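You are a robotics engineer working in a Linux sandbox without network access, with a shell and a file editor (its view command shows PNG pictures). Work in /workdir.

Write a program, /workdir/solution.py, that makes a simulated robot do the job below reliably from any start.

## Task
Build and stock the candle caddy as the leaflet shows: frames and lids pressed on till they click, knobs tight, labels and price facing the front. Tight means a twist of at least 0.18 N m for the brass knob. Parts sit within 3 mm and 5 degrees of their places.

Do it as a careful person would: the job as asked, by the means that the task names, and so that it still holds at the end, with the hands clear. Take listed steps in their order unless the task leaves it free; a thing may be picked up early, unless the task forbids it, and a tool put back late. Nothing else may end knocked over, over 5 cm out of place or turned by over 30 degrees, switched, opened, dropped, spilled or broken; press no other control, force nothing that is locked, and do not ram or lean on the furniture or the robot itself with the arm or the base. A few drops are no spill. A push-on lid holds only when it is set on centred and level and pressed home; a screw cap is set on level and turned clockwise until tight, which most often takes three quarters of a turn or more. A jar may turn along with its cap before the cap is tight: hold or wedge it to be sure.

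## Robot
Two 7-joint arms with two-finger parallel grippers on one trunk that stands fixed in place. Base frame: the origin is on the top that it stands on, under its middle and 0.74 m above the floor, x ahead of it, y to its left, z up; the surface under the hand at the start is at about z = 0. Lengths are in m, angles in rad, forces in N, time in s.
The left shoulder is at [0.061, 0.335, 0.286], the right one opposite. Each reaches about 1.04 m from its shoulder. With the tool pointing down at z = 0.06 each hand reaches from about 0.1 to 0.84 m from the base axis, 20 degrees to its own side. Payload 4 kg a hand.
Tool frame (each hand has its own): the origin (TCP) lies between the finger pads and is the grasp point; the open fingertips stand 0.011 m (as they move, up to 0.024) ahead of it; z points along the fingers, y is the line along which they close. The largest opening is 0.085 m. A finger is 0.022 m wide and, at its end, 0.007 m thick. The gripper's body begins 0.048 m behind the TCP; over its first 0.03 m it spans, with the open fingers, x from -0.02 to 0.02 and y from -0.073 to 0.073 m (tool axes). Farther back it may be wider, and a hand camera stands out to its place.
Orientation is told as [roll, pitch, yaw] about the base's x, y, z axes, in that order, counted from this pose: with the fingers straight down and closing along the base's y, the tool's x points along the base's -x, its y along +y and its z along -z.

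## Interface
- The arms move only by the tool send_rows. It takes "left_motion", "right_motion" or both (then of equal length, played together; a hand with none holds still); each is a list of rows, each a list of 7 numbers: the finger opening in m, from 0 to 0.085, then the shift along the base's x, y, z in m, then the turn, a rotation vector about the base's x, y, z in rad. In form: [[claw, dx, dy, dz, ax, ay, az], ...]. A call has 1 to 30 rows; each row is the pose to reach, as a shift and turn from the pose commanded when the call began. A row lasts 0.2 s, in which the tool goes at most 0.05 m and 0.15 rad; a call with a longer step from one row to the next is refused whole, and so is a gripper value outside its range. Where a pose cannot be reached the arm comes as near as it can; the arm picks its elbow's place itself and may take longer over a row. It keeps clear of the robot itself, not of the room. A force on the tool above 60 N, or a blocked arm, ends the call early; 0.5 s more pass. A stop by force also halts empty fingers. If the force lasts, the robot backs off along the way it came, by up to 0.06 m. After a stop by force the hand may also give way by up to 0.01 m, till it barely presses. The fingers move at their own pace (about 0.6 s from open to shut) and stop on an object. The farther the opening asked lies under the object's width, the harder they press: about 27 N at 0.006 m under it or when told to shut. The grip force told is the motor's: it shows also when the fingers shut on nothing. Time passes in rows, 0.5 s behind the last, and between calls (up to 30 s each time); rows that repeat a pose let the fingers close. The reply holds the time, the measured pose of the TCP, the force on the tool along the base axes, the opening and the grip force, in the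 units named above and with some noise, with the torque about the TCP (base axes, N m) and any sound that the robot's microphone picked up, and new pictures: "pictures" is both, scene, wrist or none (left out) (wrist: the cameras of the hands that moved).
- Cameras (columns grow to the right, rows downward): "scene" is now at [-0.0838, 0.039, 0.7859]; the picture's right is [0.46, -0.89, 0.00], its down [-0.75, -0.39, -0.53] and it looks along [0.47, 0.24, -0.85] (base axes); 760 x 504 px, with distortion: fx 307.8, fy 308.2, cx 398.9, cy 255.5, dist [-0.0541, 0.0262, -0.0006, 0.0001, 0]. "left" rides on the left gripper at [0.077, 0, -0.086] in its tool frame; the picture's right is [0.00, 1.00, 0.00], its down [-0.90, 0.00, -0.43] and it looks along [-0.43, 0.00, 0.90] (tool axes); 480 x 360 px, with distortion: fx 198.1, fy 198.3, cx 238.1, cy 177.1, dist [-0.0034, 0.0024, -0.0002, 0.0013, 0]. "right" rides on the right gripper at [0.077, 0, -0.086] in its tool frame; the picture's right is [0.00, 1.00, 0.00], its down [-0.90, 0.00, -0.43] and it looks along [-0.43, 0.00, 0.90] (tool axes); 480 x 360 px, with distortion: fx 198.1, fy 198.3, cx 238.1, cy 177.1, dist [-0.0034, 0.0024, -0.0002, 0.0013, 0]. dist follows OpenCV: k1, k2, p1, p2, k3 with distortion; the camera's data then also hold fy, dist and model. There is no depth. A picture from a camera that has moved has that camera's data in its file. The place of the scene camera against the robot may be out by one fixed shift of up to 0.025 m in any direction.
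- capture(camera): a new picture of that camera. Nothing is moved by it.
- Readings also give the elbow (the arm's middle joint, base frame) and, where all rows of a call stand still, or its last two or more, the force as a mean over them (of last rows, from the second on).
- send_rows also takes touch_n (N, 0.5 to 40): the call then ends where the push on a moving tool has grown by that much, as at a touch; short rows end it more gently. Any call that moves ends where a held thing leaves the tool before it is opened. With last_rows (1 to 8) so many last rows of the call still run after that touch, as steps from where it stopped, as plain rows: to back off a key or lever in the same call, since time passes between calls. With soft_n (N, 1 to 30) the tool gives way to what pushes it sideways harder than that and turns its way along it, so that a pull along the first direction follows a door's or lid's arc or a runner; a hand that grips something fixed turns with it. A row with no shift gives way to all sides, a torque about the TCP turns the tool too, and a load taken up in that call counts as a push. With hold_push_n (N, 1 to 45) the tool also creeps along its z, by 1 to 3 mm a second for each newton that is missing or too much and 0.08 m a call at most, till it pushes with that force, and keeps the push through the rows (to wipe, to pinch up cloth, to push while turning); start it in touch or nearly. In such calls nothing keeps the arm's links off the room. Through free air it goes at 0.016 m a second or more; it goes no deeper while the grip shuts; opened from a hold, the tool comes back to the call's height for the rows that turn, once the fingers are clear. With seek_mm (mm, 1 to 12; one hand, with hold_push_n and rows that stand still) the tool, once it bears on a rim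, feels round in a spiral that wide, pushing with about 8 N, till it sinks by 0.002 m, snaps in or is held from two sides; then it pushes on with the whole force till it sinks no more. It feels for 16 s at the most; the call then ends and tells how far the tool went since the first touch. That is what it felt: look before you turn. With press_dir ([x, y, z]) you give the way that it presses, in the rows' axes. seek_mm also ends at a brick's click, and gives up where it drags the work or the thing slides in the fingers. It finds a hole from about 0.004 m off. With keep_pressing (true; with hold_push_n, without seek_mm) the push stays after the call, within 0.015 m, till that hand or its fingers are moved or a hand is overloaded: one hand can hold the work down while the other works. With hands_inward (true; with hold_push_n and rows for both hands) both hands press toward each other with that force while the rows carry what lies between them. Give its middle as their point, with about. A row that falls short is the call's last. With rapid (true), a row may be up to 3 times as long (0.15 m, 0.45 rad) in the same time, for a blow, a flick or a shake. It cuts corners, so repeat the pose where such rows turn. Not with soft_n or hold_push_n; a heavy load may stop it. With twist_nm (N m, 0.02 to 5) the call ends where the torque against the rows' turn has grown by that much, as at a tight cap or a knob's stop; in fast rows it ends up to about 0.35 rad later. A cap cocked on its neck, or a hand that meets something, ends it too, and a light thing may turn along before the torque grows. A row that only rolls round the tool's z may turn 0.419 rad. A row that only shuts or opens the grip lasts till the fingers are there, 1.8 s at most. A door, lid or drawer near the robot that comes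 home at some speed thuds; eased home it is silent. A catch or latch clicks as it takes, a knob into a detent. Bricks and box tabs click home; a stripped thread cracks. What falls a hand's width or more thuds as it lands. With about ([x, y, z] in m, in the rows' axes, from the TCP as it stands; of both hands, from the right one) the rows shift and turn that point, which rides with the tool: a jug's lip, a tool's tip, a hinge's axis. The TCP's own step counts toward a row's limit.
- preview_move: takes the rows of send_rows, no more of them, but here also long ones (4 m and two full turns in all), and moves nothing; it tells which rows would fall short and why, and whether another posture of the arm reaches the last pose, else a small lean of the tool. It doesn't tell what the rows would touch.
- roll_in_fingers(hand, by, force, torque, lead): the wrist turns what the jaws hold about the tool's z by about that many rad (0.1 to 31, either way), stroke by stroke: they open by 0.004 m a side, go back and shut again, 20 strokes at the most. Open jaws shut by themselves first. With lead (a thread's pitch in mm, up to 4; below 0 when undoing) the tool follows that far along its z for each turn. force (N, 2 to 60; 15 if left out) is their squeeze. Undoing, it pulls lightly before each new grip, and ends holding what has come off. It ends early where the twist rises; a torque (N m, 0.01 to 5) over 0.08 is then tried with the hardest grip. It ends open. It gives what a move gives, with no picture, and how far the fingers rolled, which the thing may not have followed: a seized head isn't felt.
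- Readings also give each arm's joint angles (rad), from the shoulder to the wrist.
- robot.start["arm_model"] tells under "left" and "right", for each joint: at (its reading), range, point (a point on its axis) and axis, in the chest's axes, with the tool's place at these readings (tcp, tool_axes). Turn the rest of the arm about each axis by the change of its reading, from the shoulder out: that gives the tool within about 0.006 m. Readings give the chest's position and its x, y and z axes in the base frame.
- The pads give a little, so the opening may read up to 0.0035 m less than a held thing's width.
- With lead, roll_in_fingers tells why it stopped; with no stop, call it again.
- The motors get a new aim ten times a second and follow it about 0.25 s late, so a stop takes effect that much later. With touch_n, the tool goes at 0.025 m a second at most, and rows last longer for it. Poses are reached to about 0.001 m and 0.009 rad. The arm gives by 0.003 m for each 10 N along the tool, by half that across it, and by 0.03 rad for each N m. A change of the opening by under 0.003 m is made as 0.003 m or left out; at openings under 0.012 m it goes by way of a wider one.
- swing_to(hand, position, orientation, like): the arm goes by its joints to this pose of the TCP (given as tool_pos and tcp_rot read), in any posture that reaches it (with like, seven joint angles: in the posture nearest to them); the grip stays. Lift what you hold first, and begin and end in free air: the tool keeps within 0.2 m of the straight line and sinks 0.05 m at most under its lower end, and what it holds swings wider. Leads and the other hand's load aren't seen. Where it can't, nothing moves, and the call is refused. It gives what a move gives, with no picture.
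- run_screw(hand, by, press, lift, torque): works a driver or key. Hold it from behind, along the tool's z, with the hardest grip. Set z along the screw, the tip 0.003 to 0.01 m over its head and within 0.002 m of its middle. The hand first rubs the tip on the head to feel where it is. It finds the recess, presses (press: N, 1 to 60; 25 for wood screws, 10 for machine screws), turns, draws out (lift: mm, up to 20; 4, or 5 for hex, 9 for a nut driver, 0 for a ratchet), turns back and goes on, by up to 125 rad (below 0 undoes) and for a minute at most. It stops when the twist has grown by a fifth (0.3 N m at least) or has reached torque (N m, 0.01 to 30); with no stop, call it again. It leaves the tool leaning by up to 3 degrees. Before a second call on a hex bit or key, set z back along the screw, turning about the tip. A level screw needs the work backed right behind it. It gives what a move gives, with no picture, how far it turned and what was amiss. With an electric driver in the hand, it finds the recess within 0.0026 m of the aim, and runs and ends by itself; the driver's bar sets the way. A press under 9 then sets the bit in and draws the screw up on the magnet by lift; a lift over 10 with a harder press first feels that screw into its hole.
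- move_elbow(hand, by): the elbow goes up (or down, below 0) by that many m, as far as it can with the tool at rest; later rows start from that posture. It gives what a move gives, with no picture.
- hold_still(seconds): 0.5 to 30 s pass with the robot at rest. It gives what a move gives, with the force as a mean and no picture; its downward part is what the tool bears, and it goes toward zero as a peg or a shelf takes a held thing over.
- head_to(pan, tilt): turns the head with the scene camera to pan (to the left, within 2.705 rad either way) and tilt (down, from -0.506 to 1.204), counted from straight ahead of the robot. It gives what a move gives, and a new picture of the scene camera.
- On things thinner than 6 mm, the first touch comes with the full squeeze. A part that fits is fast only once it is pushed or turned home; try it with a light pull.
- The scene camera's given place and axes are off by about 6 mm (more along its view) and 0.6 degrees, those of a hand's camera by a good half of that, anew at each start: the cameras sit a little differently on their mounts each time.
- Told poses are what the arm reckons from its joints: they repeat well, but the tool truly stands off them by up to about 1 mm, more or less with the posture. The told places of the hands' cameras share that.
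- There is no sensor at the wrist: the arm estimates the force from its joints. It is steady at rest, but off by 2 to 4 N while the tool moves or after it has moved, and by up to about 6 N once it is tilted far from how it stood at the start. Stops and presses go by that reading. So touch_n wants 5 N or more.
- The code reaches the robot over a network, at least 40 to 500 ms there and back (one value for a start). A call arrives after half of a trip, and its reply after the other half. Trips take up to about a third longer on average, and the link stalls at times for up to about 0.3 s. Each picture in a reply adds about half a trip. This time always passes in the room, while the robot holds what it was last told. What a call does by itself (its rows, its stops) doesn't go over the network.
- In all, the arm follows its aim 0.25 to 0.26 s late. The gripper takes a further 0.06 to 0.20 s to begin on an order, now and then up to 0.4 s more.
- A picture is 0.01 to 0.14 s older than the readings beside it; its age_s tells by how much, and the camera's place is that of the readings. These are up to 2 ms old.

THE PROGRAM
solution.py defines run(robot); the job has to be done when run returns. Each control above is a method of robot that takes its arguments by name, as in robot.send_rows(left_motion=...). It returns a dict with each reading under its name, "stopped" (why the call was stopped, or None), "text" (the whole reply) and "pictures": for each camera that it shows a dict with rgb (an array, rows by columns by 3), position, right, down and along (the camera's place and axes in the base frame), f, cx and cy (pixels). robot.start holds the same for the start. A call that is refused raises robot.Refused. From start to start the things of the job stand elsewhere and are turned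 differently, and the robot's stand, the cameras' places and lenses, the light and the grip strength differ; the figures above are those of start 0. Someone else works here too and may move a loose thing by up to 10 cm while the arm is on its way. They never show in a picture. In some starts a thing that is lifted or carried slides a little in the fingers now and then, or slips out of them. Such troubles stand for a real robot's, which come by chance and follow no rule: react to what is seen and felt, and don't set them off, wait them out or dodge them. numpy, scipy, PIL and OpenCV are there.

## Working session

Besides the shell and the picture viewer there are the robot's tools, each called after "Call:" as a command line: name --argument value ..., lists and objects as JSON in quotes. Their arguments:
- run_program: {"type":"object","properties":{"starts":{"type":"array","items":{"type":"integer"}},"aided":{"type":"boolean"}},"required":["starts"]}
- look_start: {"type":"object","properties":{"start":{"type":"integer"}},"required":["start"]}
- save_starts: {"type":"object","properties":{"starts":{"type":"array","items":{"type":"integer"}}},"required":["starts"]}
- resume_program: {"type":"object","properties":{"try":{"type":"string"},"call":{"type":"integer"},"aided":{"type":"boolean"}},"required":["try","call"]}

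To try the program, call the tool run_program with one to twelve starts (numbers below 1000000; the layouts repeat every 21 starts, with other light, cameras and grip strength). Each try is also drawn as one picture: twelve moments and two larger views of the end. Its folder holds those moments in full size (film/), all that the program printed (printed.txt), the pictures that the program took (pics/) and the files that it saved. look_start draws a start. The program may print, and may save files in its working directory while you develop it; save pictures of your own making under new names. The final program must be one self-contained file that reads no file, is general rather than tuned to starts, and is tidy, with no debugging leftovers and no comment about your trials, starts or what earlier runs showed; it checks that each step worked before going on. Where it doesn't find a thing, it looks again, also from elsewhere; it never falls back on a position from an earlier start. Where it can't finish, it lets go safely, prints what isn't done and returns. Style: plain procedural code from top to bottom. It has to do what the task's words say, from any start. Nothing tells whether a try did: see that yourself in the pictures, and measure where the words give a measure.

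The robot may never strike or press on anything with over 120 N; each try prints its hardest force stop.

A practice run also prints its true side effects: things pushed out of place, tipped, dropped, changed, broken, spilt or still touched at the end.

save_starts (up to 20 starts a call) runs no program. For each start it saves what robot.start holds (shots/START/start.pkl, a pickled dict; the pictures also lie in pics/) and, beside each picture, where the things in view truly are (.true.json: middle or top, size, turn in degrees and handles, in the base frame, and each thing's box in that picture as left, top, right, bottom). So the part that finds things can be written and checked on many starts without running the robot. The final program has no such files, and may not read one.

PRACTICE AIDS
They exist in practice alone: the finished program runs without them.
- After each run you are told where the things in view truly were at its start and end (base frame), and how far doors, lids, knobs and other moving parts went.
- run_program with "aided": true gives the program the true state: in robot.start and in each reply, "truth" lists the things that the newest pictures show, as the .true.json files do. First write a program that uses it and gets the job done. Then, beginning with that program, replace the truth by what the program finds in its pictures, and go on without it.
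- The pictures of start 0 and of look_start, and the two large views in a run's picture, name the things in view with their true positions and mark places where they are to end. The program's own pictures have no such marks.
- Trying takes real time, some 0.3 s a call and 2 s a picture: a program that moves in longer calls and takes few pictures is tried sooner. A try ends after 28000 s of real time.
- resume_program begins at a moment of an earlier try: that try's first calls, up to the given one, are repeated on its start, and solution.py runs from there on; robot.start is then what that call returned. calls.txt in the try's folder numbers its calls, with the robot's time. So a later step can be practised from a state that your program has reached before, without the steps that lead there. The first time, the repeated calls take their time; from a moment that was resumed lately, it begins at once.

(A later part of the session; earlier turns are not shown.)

View /workdir/tmp/a.png

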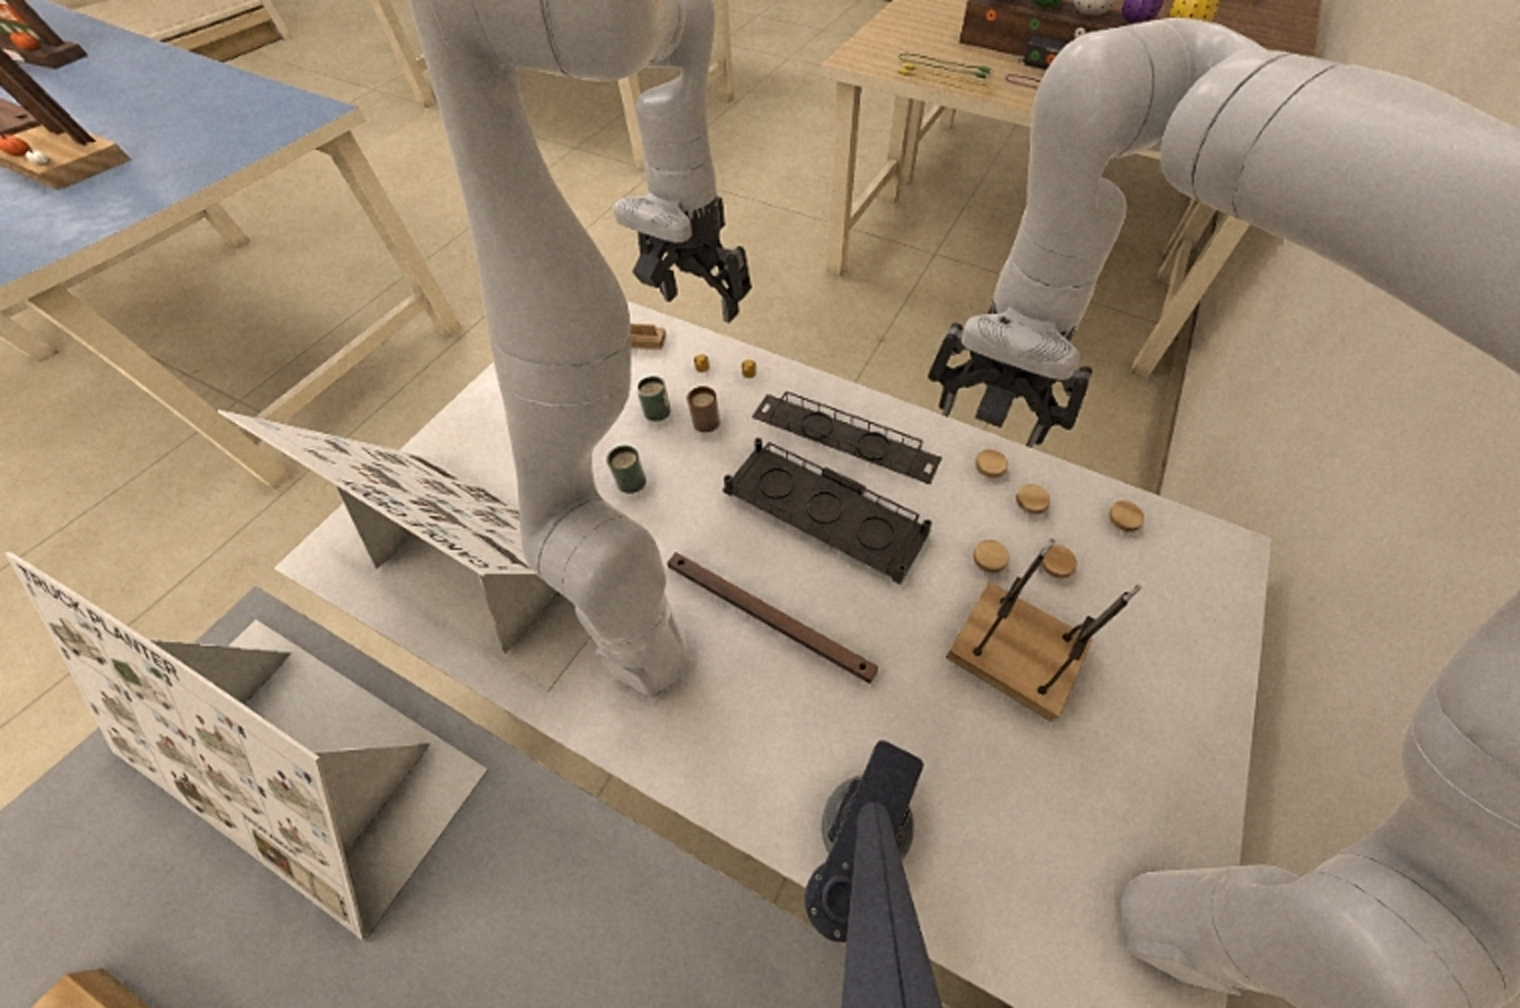

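View /workdir/tmp/b.png

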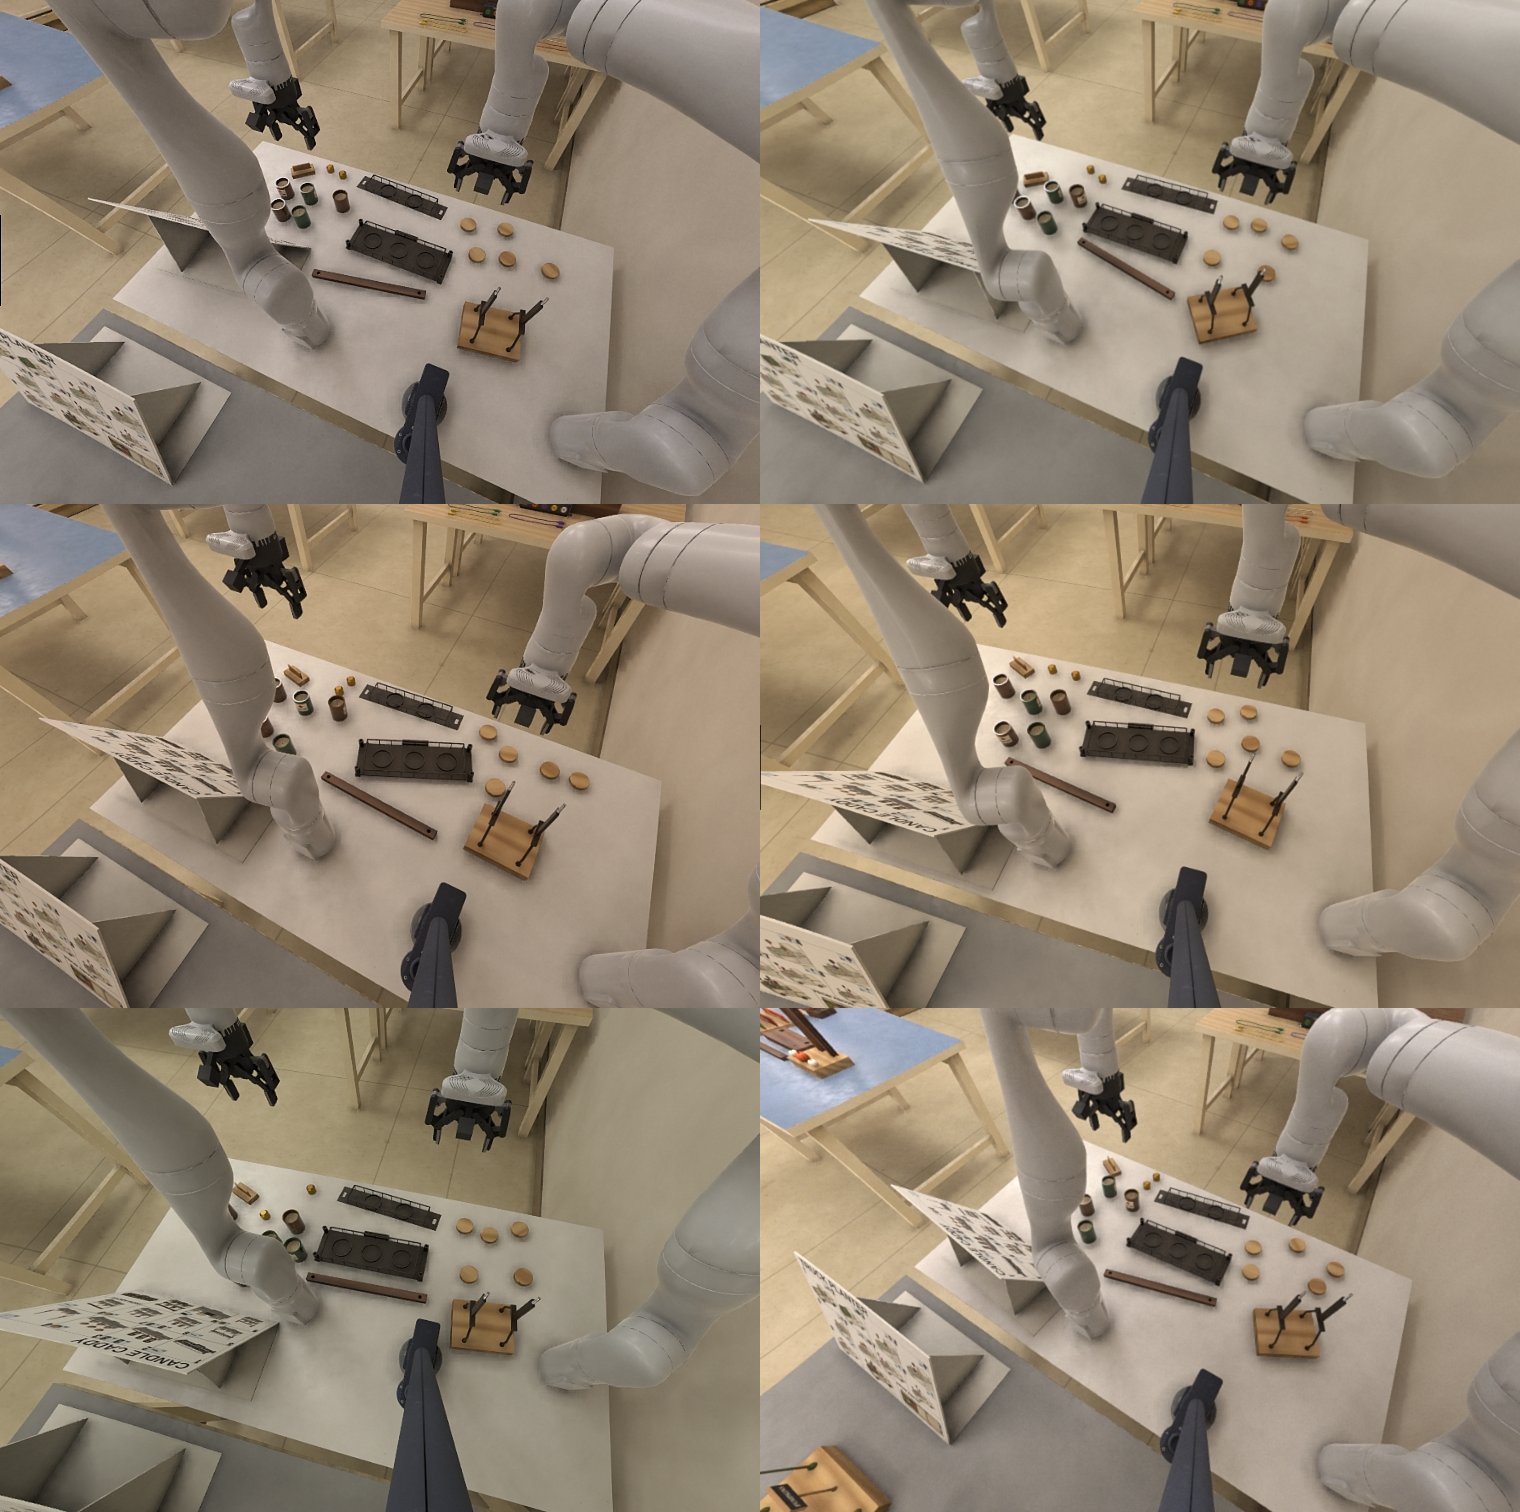

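```bash
cd /workdir; cat > tmp/lay.py <<'E'
import json,pickle,numpy as np,collections
def truth(s):
    seen={}
    for c in ['scene','left','right']:
        d=json.load(open(f'shots/{s}/pics/000_{c}.true.json'))
        for k,v in d.items():
            if isinstance(v,list):
                for x in v: seen[(x['name'],tuple(x['centre']))]=x
    return list(seen.values())
if __name__=='__main__':
  for s in range(20):
    t=truth(s)
    d=pickle.load(open(f'shots/{s}/start.pkl','rb'))
    print(s,d['left_tool_pos'],d['right_tool_pos'],d['arm_model']['left']['point'][0],d['arm_model']['right']['point'][0],d['chest position'])
    by=collections.defaultdict(list)
    for x in t: by[x['name']].append((x['centre'][0],x['centre'][1],x['centre'][2],x['yaw']))
    for k in sorted(by): print('   ',k,by[k], [x['size'] for x in t if x['name']==k][0])
E
python3 tmp/lay.py
```

```text
0 [0.4344, 0.4516, 0.258] [0.3729, 0.0499, 0.3005] [0.06, 0.33, -0.1283] [0.06, -0.33, -0.1283] [-0.0, -0.0, 0.2858]
    brass knob [(0.571, 0.471, 0.012, 115.0), (0.544, 0.552, 0.012, 101.0)] [0.026, 0.026, 0.024]
    caddy base [(0.374, 0.226, 0.018, 86.0)] [0.304, 0.114, 0.036]
    chalk price sign [(0.553, 0.686, 0.023, 111.0)] [0.06, 0.004, 0.034]
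    end frame [(0.278, -0.141, 0.131, 82.0), (0.29, -0.052, 0.131, 82.0)] [0.012, 0.096, 0.25]
    small brown candle [(0.438, 0.478, 0.031, 98.0), (0.344, 0.687, 0.031, 103.0), (0.243, 0.618, 0.031, 174.0)] [0.047, 0.047, 0.062]
    small candle lid [(0.564, 0.027, 0.009, 107.0), (0.528, -0.05, 0.009, 111.0), (0.563, -0.187, 0.009, 86.0)] [0.049, 0.049, 0.017]
    small green candle [(0.421, 0.565, 0.031, 43.0), (0.281, 0.519, 0.031, 104.0)] [0.047, 0.047, 0.062]
    upper tier [(0.513, 0.259, 0.014, 91.0)] [0.316, 0.06, 0.027]
    wooden handle bar [(0.18, 0.222, 0.008, -94.0)] [0.326, 0.022, 0.016]
1 [0.3747, 0.4905, 0.3289] [0.3723, 0.0522, 0.3076] [0.06, 0.33, -0.1283] [0.06, -0.33, -0.1283] [0.0, 0.0001, 0.2858]
    brass knob [(0.466, 0.438, 0.012, 106.0), (0.542, 0.539, 0.012, 88.0)] [0.026, 0.026, 0.024]
    caddy base [(0.306, 0.222, 0.018, -107.0)] [0.304, 0.114, 0.036]
    chalk price sign [(0.496, 0.702, 0.023, 67.0)] [0.06, 0.004, 0.034]
    end frame [(0.268, -0.124, 0.131, 78.0), (0.286, -0.036, 0.131, 78.0)] [0.012, 0.096, 0.25]
    small brown candle [(0.388, 0.476, 0.031, 98.0), (0.293, 0.683, 0.031, 28.0), (0.287, 0.604, 0.031, 55.0)] [0.047, 0.047, 0.062]
    small candle lid [(0.508, 0.001, 0.009, 86.0), (0.523, -0.076, 0.009, -48.0), (0.484, -0.155, 0.009, 96.0)] [0.049, 0.049, 0.017]
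    small green candle [(0.392, 0.562, 0.031, 48.0), (0.219, 0.52, 0.031, 104.0)] [0.047, 0.047, 0.062]
    upper tier [(0.479, 0.245, 0.014, 79.0)] [0.316, 0.06, 0.027]
    wooden handle bar [(0.12, 0.095, 0.008, -101.0)] [0.326, 0.022, 0.016]
2 [0.3806, 0.4834, 0.3119] [0.3742, 0.0365, 0.3264] [0.06, 0.33, -0.1283] [0.06, -0.33, -0.1283] [-0.0001, -0.0001, 0.2859]
    brass knob [(0.578, 0.512, 0.012, 88.0), (0.588, 0.567, 0.012, 116.0)] [0.026, 0.026, 0.024]
    caddy base [(0.37, 0.21, 0.018, 89.0)] [0.304, 0.114, 0.036]
    chalk price sign [(0.543, 0.654, 0.023, 130.0)] [0.06, 0.004, 0.034]
    end frame [(0.234, -0.144, 0.131, 98.0), (0.221, -0.055, 0.131, 98.0)] [0.012, 0.096, 0.25]
    small brown candle [(0.453, 0.446, 0.031, 102.0), (0.431, 0.647, 0.031, -88.0), (0.348, 0.608, 0.031, 89.0)] [0.047, 0.047, 0.062]
    small candle lid [(0.535, 0.045, 0.009, 59.0), (0.562, -0.068, 0.009, 74.0), (0.467, -0.22, 0.009, 57.0)] [0.049, 0.049, 0.017]
    small green candle [(0.441, 0.56, 0.031, 41.0), (0.35, 0.534, 0.031, 163.0)] [0.047, 0.047, 0.062]
    upper tier [(0.569, 0.286, 0.014, 85.0)] [0.316, 0.06, 0.027]
    wooden handle bar [(0.232, 0.249, 0.008, 100.0)] [0.326, 0.022, 0.016]
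3 [0.4224, 0.5904, 0.2524] [0.376, 0.0102, 0.3108] [0.06, 0.33, -0.1283] [0.06, -0.33, -0.1283] [-0.0001, 0.0001, 0.2858]
    brass knob [(0.567, 0.521, 0.012, 87.0), (0.543, 0.463, 0.012, 86.0)] [0.026, 0.026, 0.024]
    caddy base [(0.39, 0.274, 0.018, 90.0)] [0.304, 0.114, 0.036]
    chalk price sign [(0.459, 0.672, 0.023, 126.0)] [0.06, 0.004, 0.034]
    end frame [(0.257, -0.073, 0.131, 124.0), (0.206, 0.001, 0.131, 124.0)] [0.012, 0.096, 0.25]
    small brown candle [(0.432, 0.488, 0.031, -16.0), (0.368, 0.7, 0.031, 99.0), (0.329, 0.617, 0.031, 148.0)] [0.047, 0.047, 0.062]
    small candle lid [(0.528, 0.015, 0.009, 76.0), (0.551, -0.068, 0.009, 93.0), (0.525, -0.167, 0.009, -58.0)] [0.049, 0.049, 0.017]
    small green candle [(0.418, 0.569, 0.031, 30.0), (0.305, 0.525, 0.031, 80.0)] [0.047, 0.047, 0.062]
    upper tier [(0.568, 0.233, 0.014, 93.0)] [0.316, 0.06, 0.027]
    wooden handle bar [(0.266, 0.256, 0.008, -101.0)] [0.326, 0.022, 0.016]
4 [0.3771, 0.5464, 0.3514] [0.3759, 0.0046, 0.2668] [0.06, 0.33, -0.1283] [0.06, -0.33, -0.1283] [0.0, 0.0, 0.2857]
    brass knob [(0.531, 0.51, 0.012, 87.0), (0.48, 0.522, 0.012, 82.0)] [0.026, 0.026, 0.024]
    caddy base [(0.357, 0.212, 0.018, 113.0)] [0.304, 0.114, 0.036]
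    chalk price sign [(0.478, 0.681, 0.023, 74.0)] [0.06, 0.004, 0.034]
    end frame [(0.241, -0.113, 0.131, 87.0), (0.246, -0.023, 0.131, 87.0)] [0.012, 0.096, 0.25]
    small brown candle [(0.404, 0.475, 0.031, 31.0), (0.385, 0.681, 0.031, 93.0), (0.262, 0.636, 0.031, 150.0)] [0.047, 0.047, 0.062]
    small candle lid [(0.526, 0.064, 0.009, 91.0), (0.48, -0.008, 0.009, 105.0), (0.481, -0.197, 0.009, 104.0)] [0.049, 0.049, 0.017]
    small green candle [(0.379, 0.578, 0.031, -70.0), (0.227, 0.533, 0.031, 74.0)] [0.047, 0.047, 0.062]
    upper tier [(0.525, 0.303, 0.014, 92.0)] [0.316, 0.06, 0.027]
    wooden handle bar [(0.199, 0.242, 0.008, 86.0)] [0.326, 0.022, 0.016]
5 [0.4535, 0.6004, 0.2814] [0.376, 0.0101, 0.3285] [0.06, 0.33, -0.1283] [0.06, -0.33, -0.1283] [-0.0001, -0.0, 0.2858]
    brass knob [(0.574, 0.48, 0.012, 71.0), (0.58, 0.563, 0.012, 98.0)] [0.026, 0.026, 0.024]
    caddy base [(0.389, 0.217, 0.018, 100.0)] [0.304, 0.114, 0.036]
    chalk price sign [(0.563, 0.663, 0.023, 64.0)] [0.06, 0.004, 0.034]
    end frame [(0.25, -0.143, 0.131, 78.0), (0.268, -0.055, 0.131, 78.0)] [0.012, 0.096, 0.25]
    small brown candle [(0.446, 0.468, 0.031, 122.0), (0.458, 0.66, 0.031, 179.0), (0.303, 0.567, 0.031, -72.0)] [0.047, 0.047, 0.062]
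    small candle lid [(0.532, 0.029, 0.009, 85.0), (0.572, -0.061, 0.009, -93.0), (0.445, -0.191, 0.009, 85.0)] [0.049, 0.049, 0.017]
    small green candle [(0.424, 0.551, 0.031, 35.0), (0.323, 0.476, 0.031, 147.0)] [0.047, 0.047, 0.062]
    upper tier [(0.543, 0.264, 0.014, 89.0)] [0.316, 0.06, 0.027]
    wooden handle bar [(0.212, 0.377, 0.008, 81.0)] [0.326, 0.022, 0.016]
6 [0.4106, 0.4781, 0.3267] [0.3764, 0.014, 0.3305] [0.06, 0.33, -0.1283] [0.06, -0.33, -0.1283] [0.0001, 0.0001, 0.2856]
    brass knob [(0.416, 0.433, 0.012, 79.0), (0.296, 0.536, 0.012, 81.0)] [0.026, 0.026, 0.024]
    caddy base [(0.252, 0.19, 0.018, 92.0)] [0.304, 0.114, 0.036]
    chalk price sign [(0.357, 0.632, 0.023, 68.0)] [0.06, 0.004, 0.034]
    end frame [(0.119, -0.178, 0.131, 97.0), (0.108, -0.088, 0.131, 97.0)] [0.012, 0.096, 0.25]
    small brown candle [(0.281, 0.428, 0.031, 132.0), (0.271, 0.645, 0.031, 124.0), (0.094, 0.511, 0.031, 111.0)] [0.047, 0.047, 0.062]
    small candle lid [(0.393, -0.048, 0.009, 86.0), (0.379, -0.121, 0.009, 97.0), (0.419, -0.204, 0.009, -46.0)] [0.049, 0.049, 0.017]
    small green candle [(0.198, 0.389, 0.031, -104.0), (0.204, 0.461, 0.031, 78.0)] [0.047, 0.047, 0.062]
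    upper tier [(0.41, 0.184, 0.014, 84.0)] [0.316, 0.06, 0.027]
    wooden handle bar [(0.147, 0.177, 0.008, -88.0)] [0.326, 0.022, 0.016]
7 [0.4091, 0.471, 0.3077] [0.3732, 0.0456, 0.301] [0.06, 0.33, -0.1283] [0.06, -0.33, -0.1283] [0.0001, 0.0001, 0.2857]
    brass knob [(0.596, 0.455, 0.012, 111.0), (0.544, 0.462, 0.012, 69.0)] [0.026, 0.026, 0.024]
    caddy base [(0.37, 0.24, 0.018, 94.0)] [0.304, 0.114, 0.036]
    chalk price sign [(0.557, 0.619, 0.023, 59.0)] [0.06, 0.004, 0.034]
    end frame [(0.303, -0.16, 0.131, 117.0), (0.262, -0.08, 0.131, 117.0)] [0.012, 0.096, 0.25]
    small brown candle [(0.445, 0.456, 0.031, -89.0), (0.318, 0.701, 0.031, -44.0), (0.354, 0.574, 0.031, 173.0)] [0.047, 0.047, 0.062]
    small candle lid [(0.491, 0.05, 0.009, 94.0), (0.568, -0.063, 0.009, 49.0), (0.543, -0.188, 0.009, 95.0)] [0.049, 0.049, 0.017]
    small green candle [(0.458, 0.556, 0.031, 45.0), (0.271, 0.505, 0.031, 101.0)] [0.047, 0.047, 0.062]
    upper tier [(0.555, 0.257, 0.014, 99.0)] [0.316, 0.06, 0.027]
    wooden handle bar [(0.232, 0.228, 0.008, 104.0)] [0.326, 0.022, 0.016]
8 [0.5145, 0.5506, 0.2672] [0.3739, 0.0422, 0.3047] [0.06, 0.33, -0.1283] [0.06, -0.33, -0.1283] [0.0001, -0.0, 0.2859]
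    brass knob [(0.53, 0.482, 0.012, 91.0), (0.526, 0.561, 0.012, -129.0)] [0.026, 0.026, 0.024]
    caddy base [(0.356, 0.227, 0.018, 90.0)] [0.304, 0.114, 0.036]
    chalk price sign [(0.526, 0.695, 0.023, 101.0)] [0.06, 0.004, 0.034]
    end frame [(0.195, -0.064, 0.131, 82.0), (0.208, 0.025, 0.131, 82.0)] [0.012, 0.096, 0.25]
    small brown candle [(0.443, 0.49, 0.031, 150.0), (0.453, 0.664, 0.031, 78.0), (0.333, 0.518, 0.031, 169.0)] [0.047, 0.047, 0.062]
    small candle lid [(0.462, 0.13, 0.009, 101.0), (0.501, 0.056, 0.009, 81.0), (0.566, -0.065, 0.009, 110.0)] [0.049, 0.049, 0.017]
    small green candle [(0.434, 0.573, 0.031, 48.0), (0.232, 0.536, 0.031, 94.0)] [0.047, 0.047, 0.062]
    upper tier [(0.551, 0.293, 0.014, 88.0)] [0.316, 0.06, 0.027]
    wooden handle bar [(0.181, 0.273, 0.008, 90.0)] [0.326, 0.022, 0.016]
9 [0.4601, 0.595, 0.2778] [0.3758, 0.0146, 0.29] [0.06, 0.33, -0.1283] [0.06, -0.33, -0.1283] [-0.0001, -0.0001, 0.2858]
    brass knob [(0.535, 0.429, 0.012, 96.0), (0.486, 0.439, 0.012, 67.0)] [0.026, 0.026, 0.024]
    caddy base [(0.356, 0.222, 0.018, -100.0)] [0.304, 0.114, 0.036]
    chalk price sign [(0.501, 0.583, 0.023, 120.0)] [0.06, 0.004, 0.034]
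    end frame [(0.246, -0.194, 0.131, 114.0), (0.209, -0.111, 0.131, 114.0)] [0.012, 0.096, 0.25]
    small brown candle [(0.375, 0.44, 0.031, 125.0), (0.405, 0.649, 0.031, 67.0), (0.244, 0.541, 0.031, 115.0)] [0.047, 0.047, 0.062]
    small candle lid [(0.51, -0.007, 0.009, 98.0), (0.525, -0.11, 0.009, 102.0), (0.427, -0.224, 0.009, 83.0)] [0.049, 0.049, 0.017]
    small green candle [(0.392, 0.529, 0.031, 52.0), (0.253, 0.444, 0.031, 77.0)] [0.047, 0.047, 0.062]
    upper tier [(0.51, 0.236, 0.014, 90.0)] [0.316, 0.06, 0.027]
    wooden handle bar [(0.171, 0.199, 0.008, 86.0)] [0.326, 0.022, 0.016]
10 [0.4098, 0.6309, 0.2958] [0.3715, 0.0596, 0.2479] [0.06, 0.33, -0.1283] [0.06, -0.33, -0.1283] [0.0, -0.0, 0.286]
    brass knob [(0.463, 0.481, 0.012, -115.0), (0.493, 0.576, 0.012, 119.0)] [0.026, 0.026, 0.024]
    caddy base [(0.297, 0.232, 0.018, 80.0)] [0.304, 0.114, 0.036]
    chalk price sign [(0.477, 0.678, 0.023, 59.0)] [0.06, 0.004, 0.034]
    end frame [(0.248, -0.095, 0.131, 119.0), (0.204, -0.016, 0.131, 119.0)] [0.012, 0.096, 0.25]
    small brown candle [(0.342, 0.488, 0.031, 136.0), (0.356, 0.686, 0.031, 116.0), (0.232, 0.581, 0.031, 143.0)] [0.047, 0.047, 0.062]
    small candle lid [(0.457, 0.056, 0.009, 77.0), (0.427, -0.045, 0.009, 98.0), (0.445, -0.192, 0.009, 86.0)] [0.049, 0.049, 0.017]
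    small green candle [(0.315, 0.57, 0.031, 59.0), (0.262, 0.451, 0.031, 62.0)] [0.047, 0.047, 0.062]
    upper tier [(0.449, 0.277, 0.014, 92.0)] [0.316, 0.06, 0.027]
    wooden handle bar [(0.161, 0.358, 0.008, -88.0)] [0.326, 0.022, 0.016]
11 [0.4127, 0.6067, 0.2828] [0.3758, 0.0141, 0.3067] [0.06, 0.33, -0.1283] [0.06, -0.33, -0.1283] [-0.0, -0.0002, 0.2857]
    brass knob [(0.482, 0.482, 0.012, 69.0), (0.451, 0.571, 0.012, 119.0)] [0.026, 0.026, 0.024]
    caddy base [(0.344, 0.206, 0.018, -79.0)] [0.304, 0.114, 0.036]
    chalk price sign [(0.531, 0.683, 0.023, 85.0)] [0.06, 0.004, 0.034]
    end frame [(0.262, -0.114, 0.131, 75.0), (0.286, -0.027, 0.131, 75.0)] [0.012, 0.096, 0.25]
    small brown candle [(0.386, 0.424, 0.031, 137.0), (0.394, 0.673, 0.031, 76.0), (0.25, 0.554, 0.031, 165.0)] [0.047, 0.047, 0.062]
    small candle lid [(0.539, 0.024, 0.009, 95.0), (0.476, -0.051, 0.009, 85.0), (0.441, -0.194, 0.009, 78.0)] [0.049, 0.049, 0.017]
    small green candle [(0.367, 0.584, 0.031, 41.0), (0.279, 0.463, 0.031, 88.0)] [0.047, 0.047, 0.062]
    upper tier [(0.516, 0.232, 0.014, 95.0)] [0.316, 0.06, 0.027]
    wooden handle bar [(0.205, 0.206, 0.008, 82.0)] [0.326, 0.022, 0.016]
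12 [0.4391, 0.6108, 0.2469] [0.3716, 0.0601, 0.2596] [0.06, 0.33, -0.1283] [0.06, -0.33, -0.1283] [0.0001, 0.0, 0.2859]
    brass knob [(0.502, 0.465, 0.012, 98.0), (0.527, 0.574, 0.012, 71.0)] [0.026, 0.026, 0.024]
    caddy base [(0.403, 0.223, 0.018, 96.0)] [0.304, 0.114, 0.036]
    chalk price sign [(0.569, 0.688, 0.023, 111.0)] [0.06, 0.004, 0.034]
    end frame [(0.329, -0.088, 0.131, 119.0), (0.285, -0.01, 0.131, 119.0)] [0.012, 0.096, 0.25]
    small brown candle [(0.434, 0.487, 0.031, 136.0), (0.406, 0.675, 0.031, 117.0), (0.319, 0.656, 0.031, 171.0)] [0.047, 0.047, 0.062]
    small candle lid [(0.528, 0.035, 0.009, 95.0), (0.563, -0.062, 0.009, -175.0), (0.454, -0.189, 0.009, -150.0)] [0.049, 0.049, 0.017]
    small green candle [(0.458, 0.58, 0.031, 177.0), (0.333, 0.514, 0.031, 81.0)] [0.047, 0.047, 0.062]
    upper tier [(0.549, 0.275, 0.014, 89.0)] [0.316, 0.06, 0.027]
    wooden handle bar [(0.233, 0.236, 0.008, 84.0)] [0.326, 0.022, 0.016]
13 [0.3898, 0.5813, 0.3517] [0.3755, 0.0233, 0.3335] [0.06, 0.33, -0.1283] [0.06, -0.33, -0.1283] [-0.0, -0.0, 0.2859]
    brass knob [(0.467, 0.488, 0.012, 86.0), (0.427, 0.581, 0.012, 7.0)] [0.026, 0.026, 0.024]
    caddy base [(0.288, 0.211, 0.018, -81.0)] [0.304, 0.114, 0.036]
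    chalk price sign [(0.458, 0.686, 0.023, 95.0)] [0.06, 0.004, 0.034]
    end frame [(0.194, -0.128, 0.131, 86.0), (0.2, -0.038, 0.131, 86.0)] [0.012, 0.096, 0.25]
    small brown candle [(0.324, 0.483, 0.031, 157.0), (0.336, 0.659, 0.031, 117.0), (0.229, 0.644, 0.031, 9.0)] [0.047, 0.047, 0.062]
    small candle lid [(0.438, 0.017, 0.009, 88.0), (0.443, -0.063, 0.009, 102.0), (0.375, -0.188, 0.009, 148.0)] [0.049, 0.049, 0.017]
    small green candle [(0.336, 0.577, 0.031, 42.0), (0.192, 0.519, 0.031, 56.0)] [0.047, 0.047, 0.062]
    upper tier [(0.463, 0.222, 0.014, 83.0)] [0.316, 0.06, 0.027]
    wooden handle bar [(0.157, 0.223, 0.008, 83.0)] [0.326, 0.022, 0.016]
14 [0.4162, 0.6269, 0.3225] [0.3727, 0.0486, 0.256] [0.06, 0.33, -0.1283] [0.06, -0.33, -0.1283] [0.0001, 0.0002, 0.2859]
    brass knob [(0.498, 0.5, 0.012, 123.0), (0.524, 0.562, 0.012, 91.0)] [0.026, 0.026, 0.024]
    caddy base [(0.322, 0.238, 0.018, 92.0)] [0.304, 0.114, 0.036]
    chalk price sign [(0.545, 0.684, 0.023, 90.0)] [0.06, 0.004, 0.034]
    end frame [(0.176, -0.079, 0.131, 113.0), (0.141, 0.004, 0.131, 113.0)] [0.012, 0.096, 0.25]
    small brown candle [(0.396, 0.493, 0.031, 101.0), (0.394, 0.7, 0.031, 121.0)] [0.047, 0.047, 0.062]
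    small candle lid [(0.519, 0.085, 0.009, 59.0), (0.519, -0.044, 0.009, 91.0), (0.501, -0.124, 0.009, 125.0), (0.318, -0.077, 0.009, 12.0)] [0.049, 0.049, 0.017]
    small green candle [(0.386, 0.578, 0.031, 44.0), (0.255, 0.516, 0.031, -36.0)] [0.047, 0.047, 0.062]
    upper tier [(0.494, 0.296, 0.014, 82.0)] [0.316, 0.06, 0.027]
    wooden handle bar [(0.203, 0.291, 0.008, 99.0)] [0.326, 0.022, 0.016]
15 [0.4612, 0.506, 0.2422] [0.3739, 0.0409, 0.3412] [0.06, 0.33, -0.1283] [0.06, -0.33, -0.1283] [-0.0001, -0.0001, 0.2859]
    brass knob [(0.496, 0.509, 0.012, 102.0), (0.582, 0.514, 0.012, -14.0)] [0.026, 0.026, 0.024]
    caddy base [(0.393, 0.266, 0.018, 95.0)] [0.304, 0.114, 0.036]
    chalk price sign [(0.558, 0.618, 0.023, 66.0)] [0.06, 0.004, 0.034]
    end frame [(0.292, -0.143, 0.131, 100.0), (0.277, -0.054, 0.131, 100.0)] [0.012, 0.096, 0.25]
    small brown candle [(0.429, 0.477, 0.031, 128.0), (0.45, 0.661, 0.031, -164.0), (0.281, 0.627, 0.031, 166.0)] [0.047, 0.047, 0.062]
    small candle lid [(0.572, 0.019, 0.009, 87.0), (0.542, -0.053, 0.009, 72.0), (0.463, -0.216, 0.009, 61.0)] [0.049, 0.049, 0.017]
    small green candle [(0.437, 0.58, 0.031, 58.0), (0.201, 0.483, 0.031, 90.0)] [0.047, 0.047, 0.062]
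    upper tier [(0.559, 0.29, 0.014, 95.0)] [0.316, 0.06, 0.027]
    wooden handle bar [(0.229, 0.248, 0.008, 90.0)] [0.326, 0.022, 0.016]
16 [0.45, 0.4853, 0.3431] [0.4505, 0.0898, 0.2544] [0.06, 0.33, -0.1283] [0.06, -0.33, -0.1283] [0.0001, -0.0001, 0.2857]
    brass knob [(0.528, 0.513, 0.012, 111.0), (0.584, 0.455, 0.012, -16.0)] [0.026, 0.026, 0.024]
    caddy base [(0.433, 0.224, 0.018, 82.0)] [0.304, 0.114, 0.036]
    chalk price sign [(0.561, 0.624, 0.023, 72.0)] [0.06, 0.004, 0.034]
    end frame [(0.287, -0.088, 0.131, 130.0), (0.23, -0.019, 0.131, 130.0)] [0.012, 0.096, 0.25]
    small brown candle [(0.455, 0.434, 0.031, 126.0), (0.457, 0.694, 0.031, 100.0), (0.38, 0.639, 0.031, 73.0)] [0.047, 0.047, 0.062]
    small candle lid [(0.575, 0.014, 0.009, 78.0), (0.562, -0.063, 0.009, 104.0), (0.539, -0.173, 0.009, 100.0)] [0.049, 0.049, 0.017]
    small green candle [(0.445, 0.536, 0.031, 57.0), (0.325, 0.465, 0.031, 70.0)] [0.047, 0.047, 0.062]
    upper tier [(0.577, 0.223, 0.014, 95.0)] [0.316, 0.06, 0.027]
    wooden handle bar [(0.248, 0.312, 0.008, 93.0)] [0.326, 0.022, 0.016]
17 [0.4331, 0.4528, 0.2611] [0.3759, 0.0028, 0.2568] [0.06, 0.33, -0.1283] [0.06, -0.33, -0.1283] [-0.0001, -0.0001, 0.2858]
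    brass knob [(0.526, 0.492, 0.012, 99.0), (0.577, 0.516, 0.012, -3.0)] [0.026, 0.026, 0.024]
    caddy base [(0.41, 0.238, 0.018, 94.0)] [0.304, 0.114, 0.036]
    chalk price sign [(0.459, 0.722, 0.023, 66.0)] [0.06, 0.004, 0.034]
    end frame [(0.319, -0.126, 0.131, 95.0), (0.311, -0.036, 0.131, 95.0)] [0.012, 0.096, 0.25]
    small brown candle [(0.438, 0.45, 0.031, 138.0), (0.367, 0.699, 0.031, 146.0), (0.37, 0.615, 0.031, 135.0)] [0.047, 0.047, 0.062]
    small candle lid [(0.582, 0.015, 0.009, 95.0), (0.53, -0.081, 0.009, 90.0), (0.532, -0.165, 0.009, 123.0)] [0.049, 0.049, 0.017]
    small green candle [(0.459, 0.548, 0.031, 22.0), (0.313, 0.466, 0.031, 26.0)] [0.047, 0.047, 0.062]
    upper tier [(0.569, 0.303, 0.014, -91.0)] [0.316, 0.06, 0.027]
    wooden handle bar [(0.254, 0.232, 0.008, 83.0)] [0.326, 0.022, 0.016]
18 [0.4129, 0.6415, 0.2928] [0.3736, 0.0436, 0.2585] [0.06, 0.33, -0.1283] [0.06, -0.33, -0.1283] [-0.0002, 0.0, 0.2858]
    brass knob [(0.423, 0.464, 0.012, 97.0), (0.408, 0.581, 0.012, 52.0)] [0.026, 0.026, 0.024]
    caddy base [(0.355, 0.26, 0.018, -82.0)] [0.304, 0.114, 0.036]
    chalk price sign [(0.473, 0.667, 0.023, 90.0)] [0.06, 0.004, 0.034]
    end frame [(0.162, -0.057, 0.131, 85.0), (0.17, 0.033, 0.131, 85.0)] [0.012, 0.096, 0.25]
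    small brown candle [(0.346, 0.498, 0.031, 40.0), (0.342, 0.691, 0.031, 103.0), (0.188, 0.599, 0.031, 131.0)] [0.047, 0.047, 0.062]
    small candle lid [(0.485, 0.033, 0.009, 76.0), (0.482, -0.056, 0.009, 83.0), (0.433, -0.144, 0.009, 62.0)] [0.049, 0.049, 0.017]
    small green candle [(0.335, 0.586, 0.031, -2.0), (0.194, 0.49, 0.031, 174.0)] [0.047, 0.047, 0.062]
    upper tier [(0.492, 0.376, 0.014, 92.0)] [0.316, 0.06, 0.027]
    wooden handle bar [(0.189, 0.257, 0.008, -69.0)] [0.326, 0.022, 0.016]
19 [0.4492, 0.5897, 0.3083] [0.3714, 0.0605, 0.3439] [0.06, 0.33, -0.1283] [0.06, -0.33, -0.1283] [-0.0001, -0.0002, 0.2857]
    brass knob [(0.485, 0.477, 0.012, -40.0), (0.472, 0.537, 0.012, 56.0)] [0.026, 0.026, 0.024]
    caddy base [(0.299, 0.249, 0.018, 93.0)] [0.304, 0.114, 0.036]
    chalk price sign [(0.461, 0.625, 0.023, 93.0)] [0.06, 0.004, 0.034]
    end frame [(0.162, -0.121, 0.131, 92.0), (0.16, -0.031, 0.131, 92.0)] [0.012, 0.096, 0.25]
    small brown candle [(0.307, 0.479, 0.031, 136.0), (0.331, 0.671, 0.031, 105.0), (0.239, 0.608, 0.031, 141.0)] [0.047, 0.047, 0.062]
    small candle lid [(0.439, 0.041, 0.009, -2.0), (0.44, -0.063, 0.009, -145.0), (0.341, -0.206, 0.009, 88.0)] [0.049, 0.049, 0.017]
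    small green candle [(0.329, 0.578, 0.031, 49.0), (0.23, 0.478, 0.031, 78.0)] [0.047, 0.047, 0.062]
    upper tier [(0.436, 0.251, 0.014, 83.0)] [0.316, 0.06, 0.027]
    wooden handle bar [(0.169, 0.209, 0.008, 96.0)] [0.326, 0.022, 0.016]
```

```bash
cd /workdir; mkdir -p dev; cat > dev/kin.py <<'E'
import numpy as np
from scipy.spatial.transform import Rotation as Rot
R0=np.diag([-1.,1.,-1.])
def fk(model,q,chest=(0,0,0.2858)):
    R=np.eye(3); t=np.zeros(3); pts=[]; axs=[]
    for p,a,at,qi in zip(model['point'],model['axis'],model['at'],q):
        p=np.array(p);a=np.array(a);a=a/np.linalg.norm(a)
        pts.append(R@p+t+chest); axs.append(R@a)
        Ri=Rot.from_rotvec(a*(qi-at)).as_matrix()
        t=R@(p-Ri@p)+t; R=R@Ri
    return R@np.array(model['tcp'])+t+chest, R@np.array(model['tool_axes']).T, np.array(pts), np.array(axs)
def ik(model,p,Rt,q0,it=100):
    q=np.array(q0,float); lo,hi=np.array(model['range']).T
    for i in range(it):
        x,R,pts,axs=fk(model,q)
        e=np.r_[p-x,0.3*Rot.from_matrix(Rt@R.T).as_rotvec()]
        if np.linalg.norm(e)<1e-4: return q,0
        J=np.vstack([np.cross(axs,x-pts).T,0.3*axs.T])
        dq=J.T@np.linalg.solve(J@J.T+1e-4*np.eye(6),e)
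        dq*=min(1,0.3/np.abs(dq).max())
        q=np.clip(q+dq,lo,hi)
    return q,np.linalg.norm(e)
def rpy(r,p,y): return Rot.from_euler('xyz',[r,p,y]).as_matrix()@R0
E
cat > tmp/t.py <<'E'
import sys; sys.path.insert(0,'dev')
from kin import *
import pickle,cv2
np.set_printoptions(precision=3,suppress=True)
d=pickle.load(open('shots/0/start.pkl','rb'))
m=d['arm_model']['left']
print(fk(m,m['at']))
for p,r in [((0.3,0.6,0.25),(0,1.0,0)),((0.25,0.6,0.25),(0,1.3,0)),((0.25,0.6,0.25),(0,1.3,-0.3)),((0.3,0.6,0.3),(0,-0.6,np.pi))]:
    q,e=ik(m,np.array(p),rpy(*r),m['at']); print(p,r,q,e,fk(m,q)[2][3])
def ray(c,uv):
    K=np.array([[c['f'],0,c['cx']],[0,c['fy'],c['cy']],[0,0,1]])
    n=cv2.undistortPoints(np.array([[uv]],float),K,np.array(c['dist'],float))[0,0]
    return np.array(c['position']),np.array(c['right'])*n[0]+np.array(c['down'])*n[1]+np.array(c['along'])
c=d['pictures']['scene']
for uv in [(189,283),(252,325),(275,345),(138,285),(635,270),(316,150)]:
    o,r=ray(c,uv); print(uv,o-r*o[2]/r[2])
for uv in [(110,205),(268,287)]:
    o,r=ray(c,uv); print(uv,[o+r*(z-o[2])/r[2] for z in (0.2,0.3,0.4)])
E
python3 tmp/t.py
```

```text
(array([0.434, 0.452, 0.258]), array([[-1.   , -0.001, -0.002],
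       [-0.001,  1.   , -0.   ],
       [ 0.002, -0.   , -1.   ]]), array([[0.06 , 0.33 , 0.158],
       [0.061, 0.335, 0.286],
       [0.118, 0.333, 0.488],
       [0.178, 0.319, 0.69 ],
       [0.349, 0.405, 0.609],
       [0.435, 0.452, 0.568],
       [0.435, 0.452, 0.4  ]]), array([[ 0.   ,  0.   , -1.   ],
       [ 0.152,  0.988,  0.   ],
       [ 0.269, -0.041,  0.962],
       [-0.417,  0.896,  0.155],
       [ 0.81 ,  0.443, -0.385],
       [-0.48 ,  0.877,  0.   ],
       [-0.002, -0.   , -1.   ]]))
(0.3, 0.6, 0.25) (0, 1.0, 0) [-0.151  0.864  0.671  1.341  0.186  1.82  -2.336] 0 [0.378 0.385 0.556]
(0.25, 0.6, 0.25) (0, 1.3, 0) [-0.15   0.978  0.666  1.445  0.322  1.846 -2.347] 0 [0.406 0.389 0.518]
(0.25, 0.6, 0.25) (0, 1.3, -0.3) [ 0.015  0.894  0.641  1.644  0.455  1.64  -2.368] 0 [0.391 0.332 0.546]
(0.3, 0.6, 0.3) (0, -0.6, 3.141592653589793) [-0.412  1.405  2.309  0.112 -0.91   2.042 -3.054] 0.6823767393075659 [0.435 0.511 0.35 ]
(189, 283) [-0.007  0.766  0.   ]
(252, 325) [-0.018  0.514 -0.   ]
(275, 345) [-0.031  0.425  0.   ]
(138, 285) [-0.082  0.896  0.   ]
(635, 270) [ 0.634 -0.388  0.   ]
(316, 150) [ 0.641  0.774 -0.   ]
(110, 205) [array([0.04 , 0.943, 0.2  ]), array([0.019, 0.789, 0.3  ]), array([-0.002,  0.634,  0.4  ])]
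(268, 287) [array([0.047, 0.42 , 0.2  ]), array([0.024, 0.355, 0.3  ]), array([0.002, 0.29 , 0.4  ])]
```

```bash
cd /workdir; cat > dev/base.py <<'E'
import numpy as np, cv2, pickle, os
from scipy.spatial.transform import Rotation as Rot
np.set_printoptions(precision=4,suppress=True,linewidth=160)
R0=np.diag([-1.,1.,-1.])
G={}
def rpy(r,p,y): return Rot.from_euler('xyz',[r,p,y]).as_matrix()@R0
def init(robot):
    G['robot']=robot; G['s']=robot.start
    G['gap']={h:min(0.085,robot.start[h+'_finger_gap']) for h in ('left','right')}
    G['n']=0
def pose(h):
    s=G['s']; return np.array(s[h+'_tool_pos']), rpy(*s[h+'_tcp_rot'])
def upd(r):
    if 'left_tool_pos' in r: G['s']=r
    return r
def show(h,tag=''):
    s=G['s']
    print(tag,h,'t',s['t'],'p',s[h+'_tool_pos'],'r',s[h+'_tcp_rot'],'F',s[h+'_wrist_force'],'M',s[h+'_moment'],'gap',s[h+'_finger_gap'],s[h+'_grip_force'],'stop',s['stopped'],'q',s[h+'_joint angles'])
def go(h,p=None,R=None,gap=None,step=0.04,astep=0.13,hold=0,**kw):
    robot=G['robot']
    if gap is not None: G['gap'][h]=gap
    g=G['gap'][h]
    while True:
        p0,Ra=pose(h)
        d=np.zeros(3) if p is None else np.array(p)-p0
        w=np.zeros(3) if R is None else Rot.from_matrix(R@Ra.T).as_rotvec()
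        n=int(max(1,np.ceil(np.linalg.norm(d)/step),np.ceil(np.linalg.norm(w)/astep)))
        m=min(n,30-hold)
        rows=[[g,*(d*(i+1)/n),*(w*(i+1)/n)] for i in range(m)]
        rows+=[rows[-1]]*hold
        r=upd(robot.send_rows(**{h+'_motion':[[float(v) for v in x] for x in rows]},**kw))
        if m==n or r['stopped']: return r
def snap(h,name=None):
    r=G['robot'].capture(camera=h)
    pic=r['pictures'][h]
    G['n']+=1
    name=name or f"p{G['n']:03d}"
    s=G['s']
    pickle.dump(dict(pic=pic,state={k:v for k,v in s.items() if k not in('pictures',)}),open(f'{name}.pkl','wb'))
    return pic
E
cat > dev/ex1.py <<'E'
def run(robot):
    init(robot)
    h='left'
    r=go(h,(0.40,0.6,0.3),rpy(0,0,0)); print(r['text']); print(r.keys())
    go(h,(0.28,0.62,0.26),rpy(0,1.1,0)); show(h)
    r=robot.capture(camera=h); print(r['text'],r.keys())
    snap(h)
    for y in (0.52,0.62,0.72):
      for z,x in ((0.26,0.14),(0.17,0.17)):
        go(h,(x,y,z),rpy(0,1.1,0)); show(h); snap(h)
    go(h,(0.40,0.6,0.3),rpy(0,0,0))
E
cat dev/base.py dev/ex1.py > solution.py
```

```text
(no output)
```

Call:
run_program --starts '[0]'

```text
start 0: the program ran to its end; ended at 20 s after 17 calls; force stops 0; side effects: none; picture: runs/003_start0/film.png
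truly, at the start (base frame, m): caddy base middle [0.374, 0.226, 0.018], turned 86.0 degrees; upper tier middle [0.513, 0.259, 0.014], turned 91.0 degrees; wooden handle bar middle [0.18, 0.222, 0.008], turned -94.0 degrees; small brown candle middle [0.438, 0.478, 0.031], turned 98.0 degrees; small green candle middle [0.421, 0.565, 0.031], turned 43.0 degrees; small brown candle middle [0.344, 0.687, 0.031], turned 103.0 degrees; small green candle middle [0.281, 0.519, 0.031], turned 104.0 degrees; small brown candle middle [0.243, 0.618, 0.031], turned 174.0 degrees; chalk price sign middle [0.553, 0.686, 0.023], turned 111.0 degrees; end frame middle [0.278, -0.141, 0.131], turned 82.0 degrees; brass knob middle [0.571, 0.471, 0.012], turned 115.0 degrees; end frame middle [0.29, -0.052, 0.131], turned 82.0 degrees; brass knob middle [0.544, 0.552, 0.012], turned 101.0 degrees; small candle lid middle [0.564, 0.027, 0.009], turned 107.0 degrees; small candle lid middle [0.528, -0.05, 0.009], turned 111.0 degrees; small candle lid middle [0.563, -0.187, 0.009], turned 86.0 degrees
truly, at the end (base frame, m): caddy base middle [0.374, 0.226, 0.018], turned 86.0 degrees; upper tier middle [0.513, 0.259, 0.014], turned 91.0 degrees; wooden handle bar middle [0.18, 0.222, 0.008], turned -94.0 degrees; small brown candle middle [0.438, 0.478, 0.031], turned 98.0 degrees; small green candle middle [0.421, 0.565, 0.031], turned 43.0 degrees; small green candle middle [0.281, 0.519, 0.031], turned 104.0 degrees; small brown candle middle [0.243, 0.618, 0.031], turned 174.0 degrees; chalk price sign middle [0.553, 0.686, 0.023], turned 111.0 degrees; end frame middle [0.278, -0.141, 0.131], turned 82.0 degrees; brass knob middle [0.571, 0.471, 0.012], turned 115.0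 degrees; end frame middle [0.29, -0.052, 0.131], turned 82.0 degrees; brass knob middle [0.544, 0.552, 0.012], turned 101.0 degrees; small candle lid middle [0.564, 0.027, 0.009], turned 107.0 degrees; small candle lid middle [0.528, -0.05, 0.009], turned 111.0 degrees; small candle lid middle [0.563, -0.187, 0.009], turned 86.0 degrees; small candle lid middle [0.403, -0.022, 0.009], turned 117.0 degrees
, 0.001, 0.0]
left_wrist_force: [-1.1, -0.4, 0.2]
left_moment: [0.11, -0.17, -0.07]
left_finger_gap: 0.0852
left_grip_force: 0.1
left_joint angles: [-0.19, 0.349, 0.684, 1.522, -0.223, 1.353, -2.248]
left_elbow: [0.2041, 0.3651, 0.6799]
right_tool_pos: [0.3729, 0.0498, 0.3004]
right_tcp_rot: [0.0, 0.0, 0.0]
right_wrist_force: [0.1, 0.1, -0.2]
right_moment: [0.02, 0.02, 0.04]
right_finger_gap: 0.0852
right_grip_force: 0.0
right_joint angles: [0.885, 0.449, 0.01, 1.299, -0.005, 1.395, 2.267]
right_elbow: [0.1799, -0.1917, 0.6651]
left joints allow a turn about the tool's z of: [6.283, -1.571]
chest position: [-0.0, -0.0, 0.2858]
chest axes: [[1.0, 0.0, 0.0], [0.0, 1.0, 0.0], [0.0, 0.0, 1.0]]
head pan, tilt: [0.475, 1.009]
dict_keys(['stopped', 'text', 't', 'left_tool_pos', 'left_tcp_rot', 'left_wrist_force', 'left_moment', 'left_finger_gap', 'left_grip_force', 'left_joint angles', 'left_elbow', 'right_tool_pos', 'right_tcp_rot', 'right_wrist_force', 'right_moment', 'right_finger_gap', 'right_grip_force', 'right_joint angles', 'right_elbow', "left joints allow a turn about the tool's z of", 'chest position', 'chest axes', 'head pan, tilt', 'pictures'])
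 left t 5.2 p [0.2794, 0.6211, 0.2601] r [0.0, 1.103, -0.002] F [1.9, -0.5, -0.6] M [0.09, 0.09, -0.18] gap 0.0852 0.1 stop None q [-0.157, 0.922, 0.747, 1.333, 0.232, 1.834, -2.253]
taken dict_keys(['stopped', 'text', 'taken', 'pictures'])
 left t 7.0 p [0.1398, 0.5194, 0.2592] r [0.004, 1.102, 0.0] F [3.1, 0.3, 0.5] M [-0.09, -0.05, -0.07] gap 0.0852 0.0 stop None q [0.059, 0.634, 0.798, 1.983, 0.293, 1.534, -2.449]
 left t 8.2 p [0.1701, 0.5209, 0.1703] r [-0.007, 1.1, 0.0] F [1.7, -0.8, -0.5] M [0.06, 0.06, -0.32] gap 0.0852 0.1 stop None q [-0.005, 0.86, 0.7, 1.932, 0.152, 1.396, -2.48]
 left t 10.4 p [0.1407, 0.6191, 0.2605] r [0.007, 1.095, 0.003] F [2.8, -1.2, -1.2] M [0.0, 0.19, -0.25] gap 0.0852 0.0 stop None q [-0.168, 0.724, 0.808, 1.792, 0.368, 1.497, -2.285]
 left t 12.4 p [0.1693, 0.6206, 0.1707] r [0.0, 1.099, -0.002] F [1.6, -0.8, -1.2] M [0.07, 0.14, -0.36] gap 0.0852 0.0 stop None q [-0.195, 0.934, 0.737, 1.752, 0.239, 1.391, -2.344]
 left t 14.6 p [0.1408, 0.7197, 0.259] r [-0.002, 1.099, -0.004] F [1.9, -1.2, 0.4] M [0.09, -0.03, -0.32] gap 0.0852 0.0 stop None q [-0.38, 0.853, 0.805, 1.531, 0.386, 1.508, -2.124]
 left t 16.5 p [0.1696, 0.7197, 0.1706] r [-0.002, 1.1, 0.007] F [2.2, -0.6, 0.3] M [0.06, 0.0, -0.19] gap 0.0852 0.0 stop None q [-0.398, 1.026, 0.735, 1.487, 0.283, 1.45, -2.22]
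```

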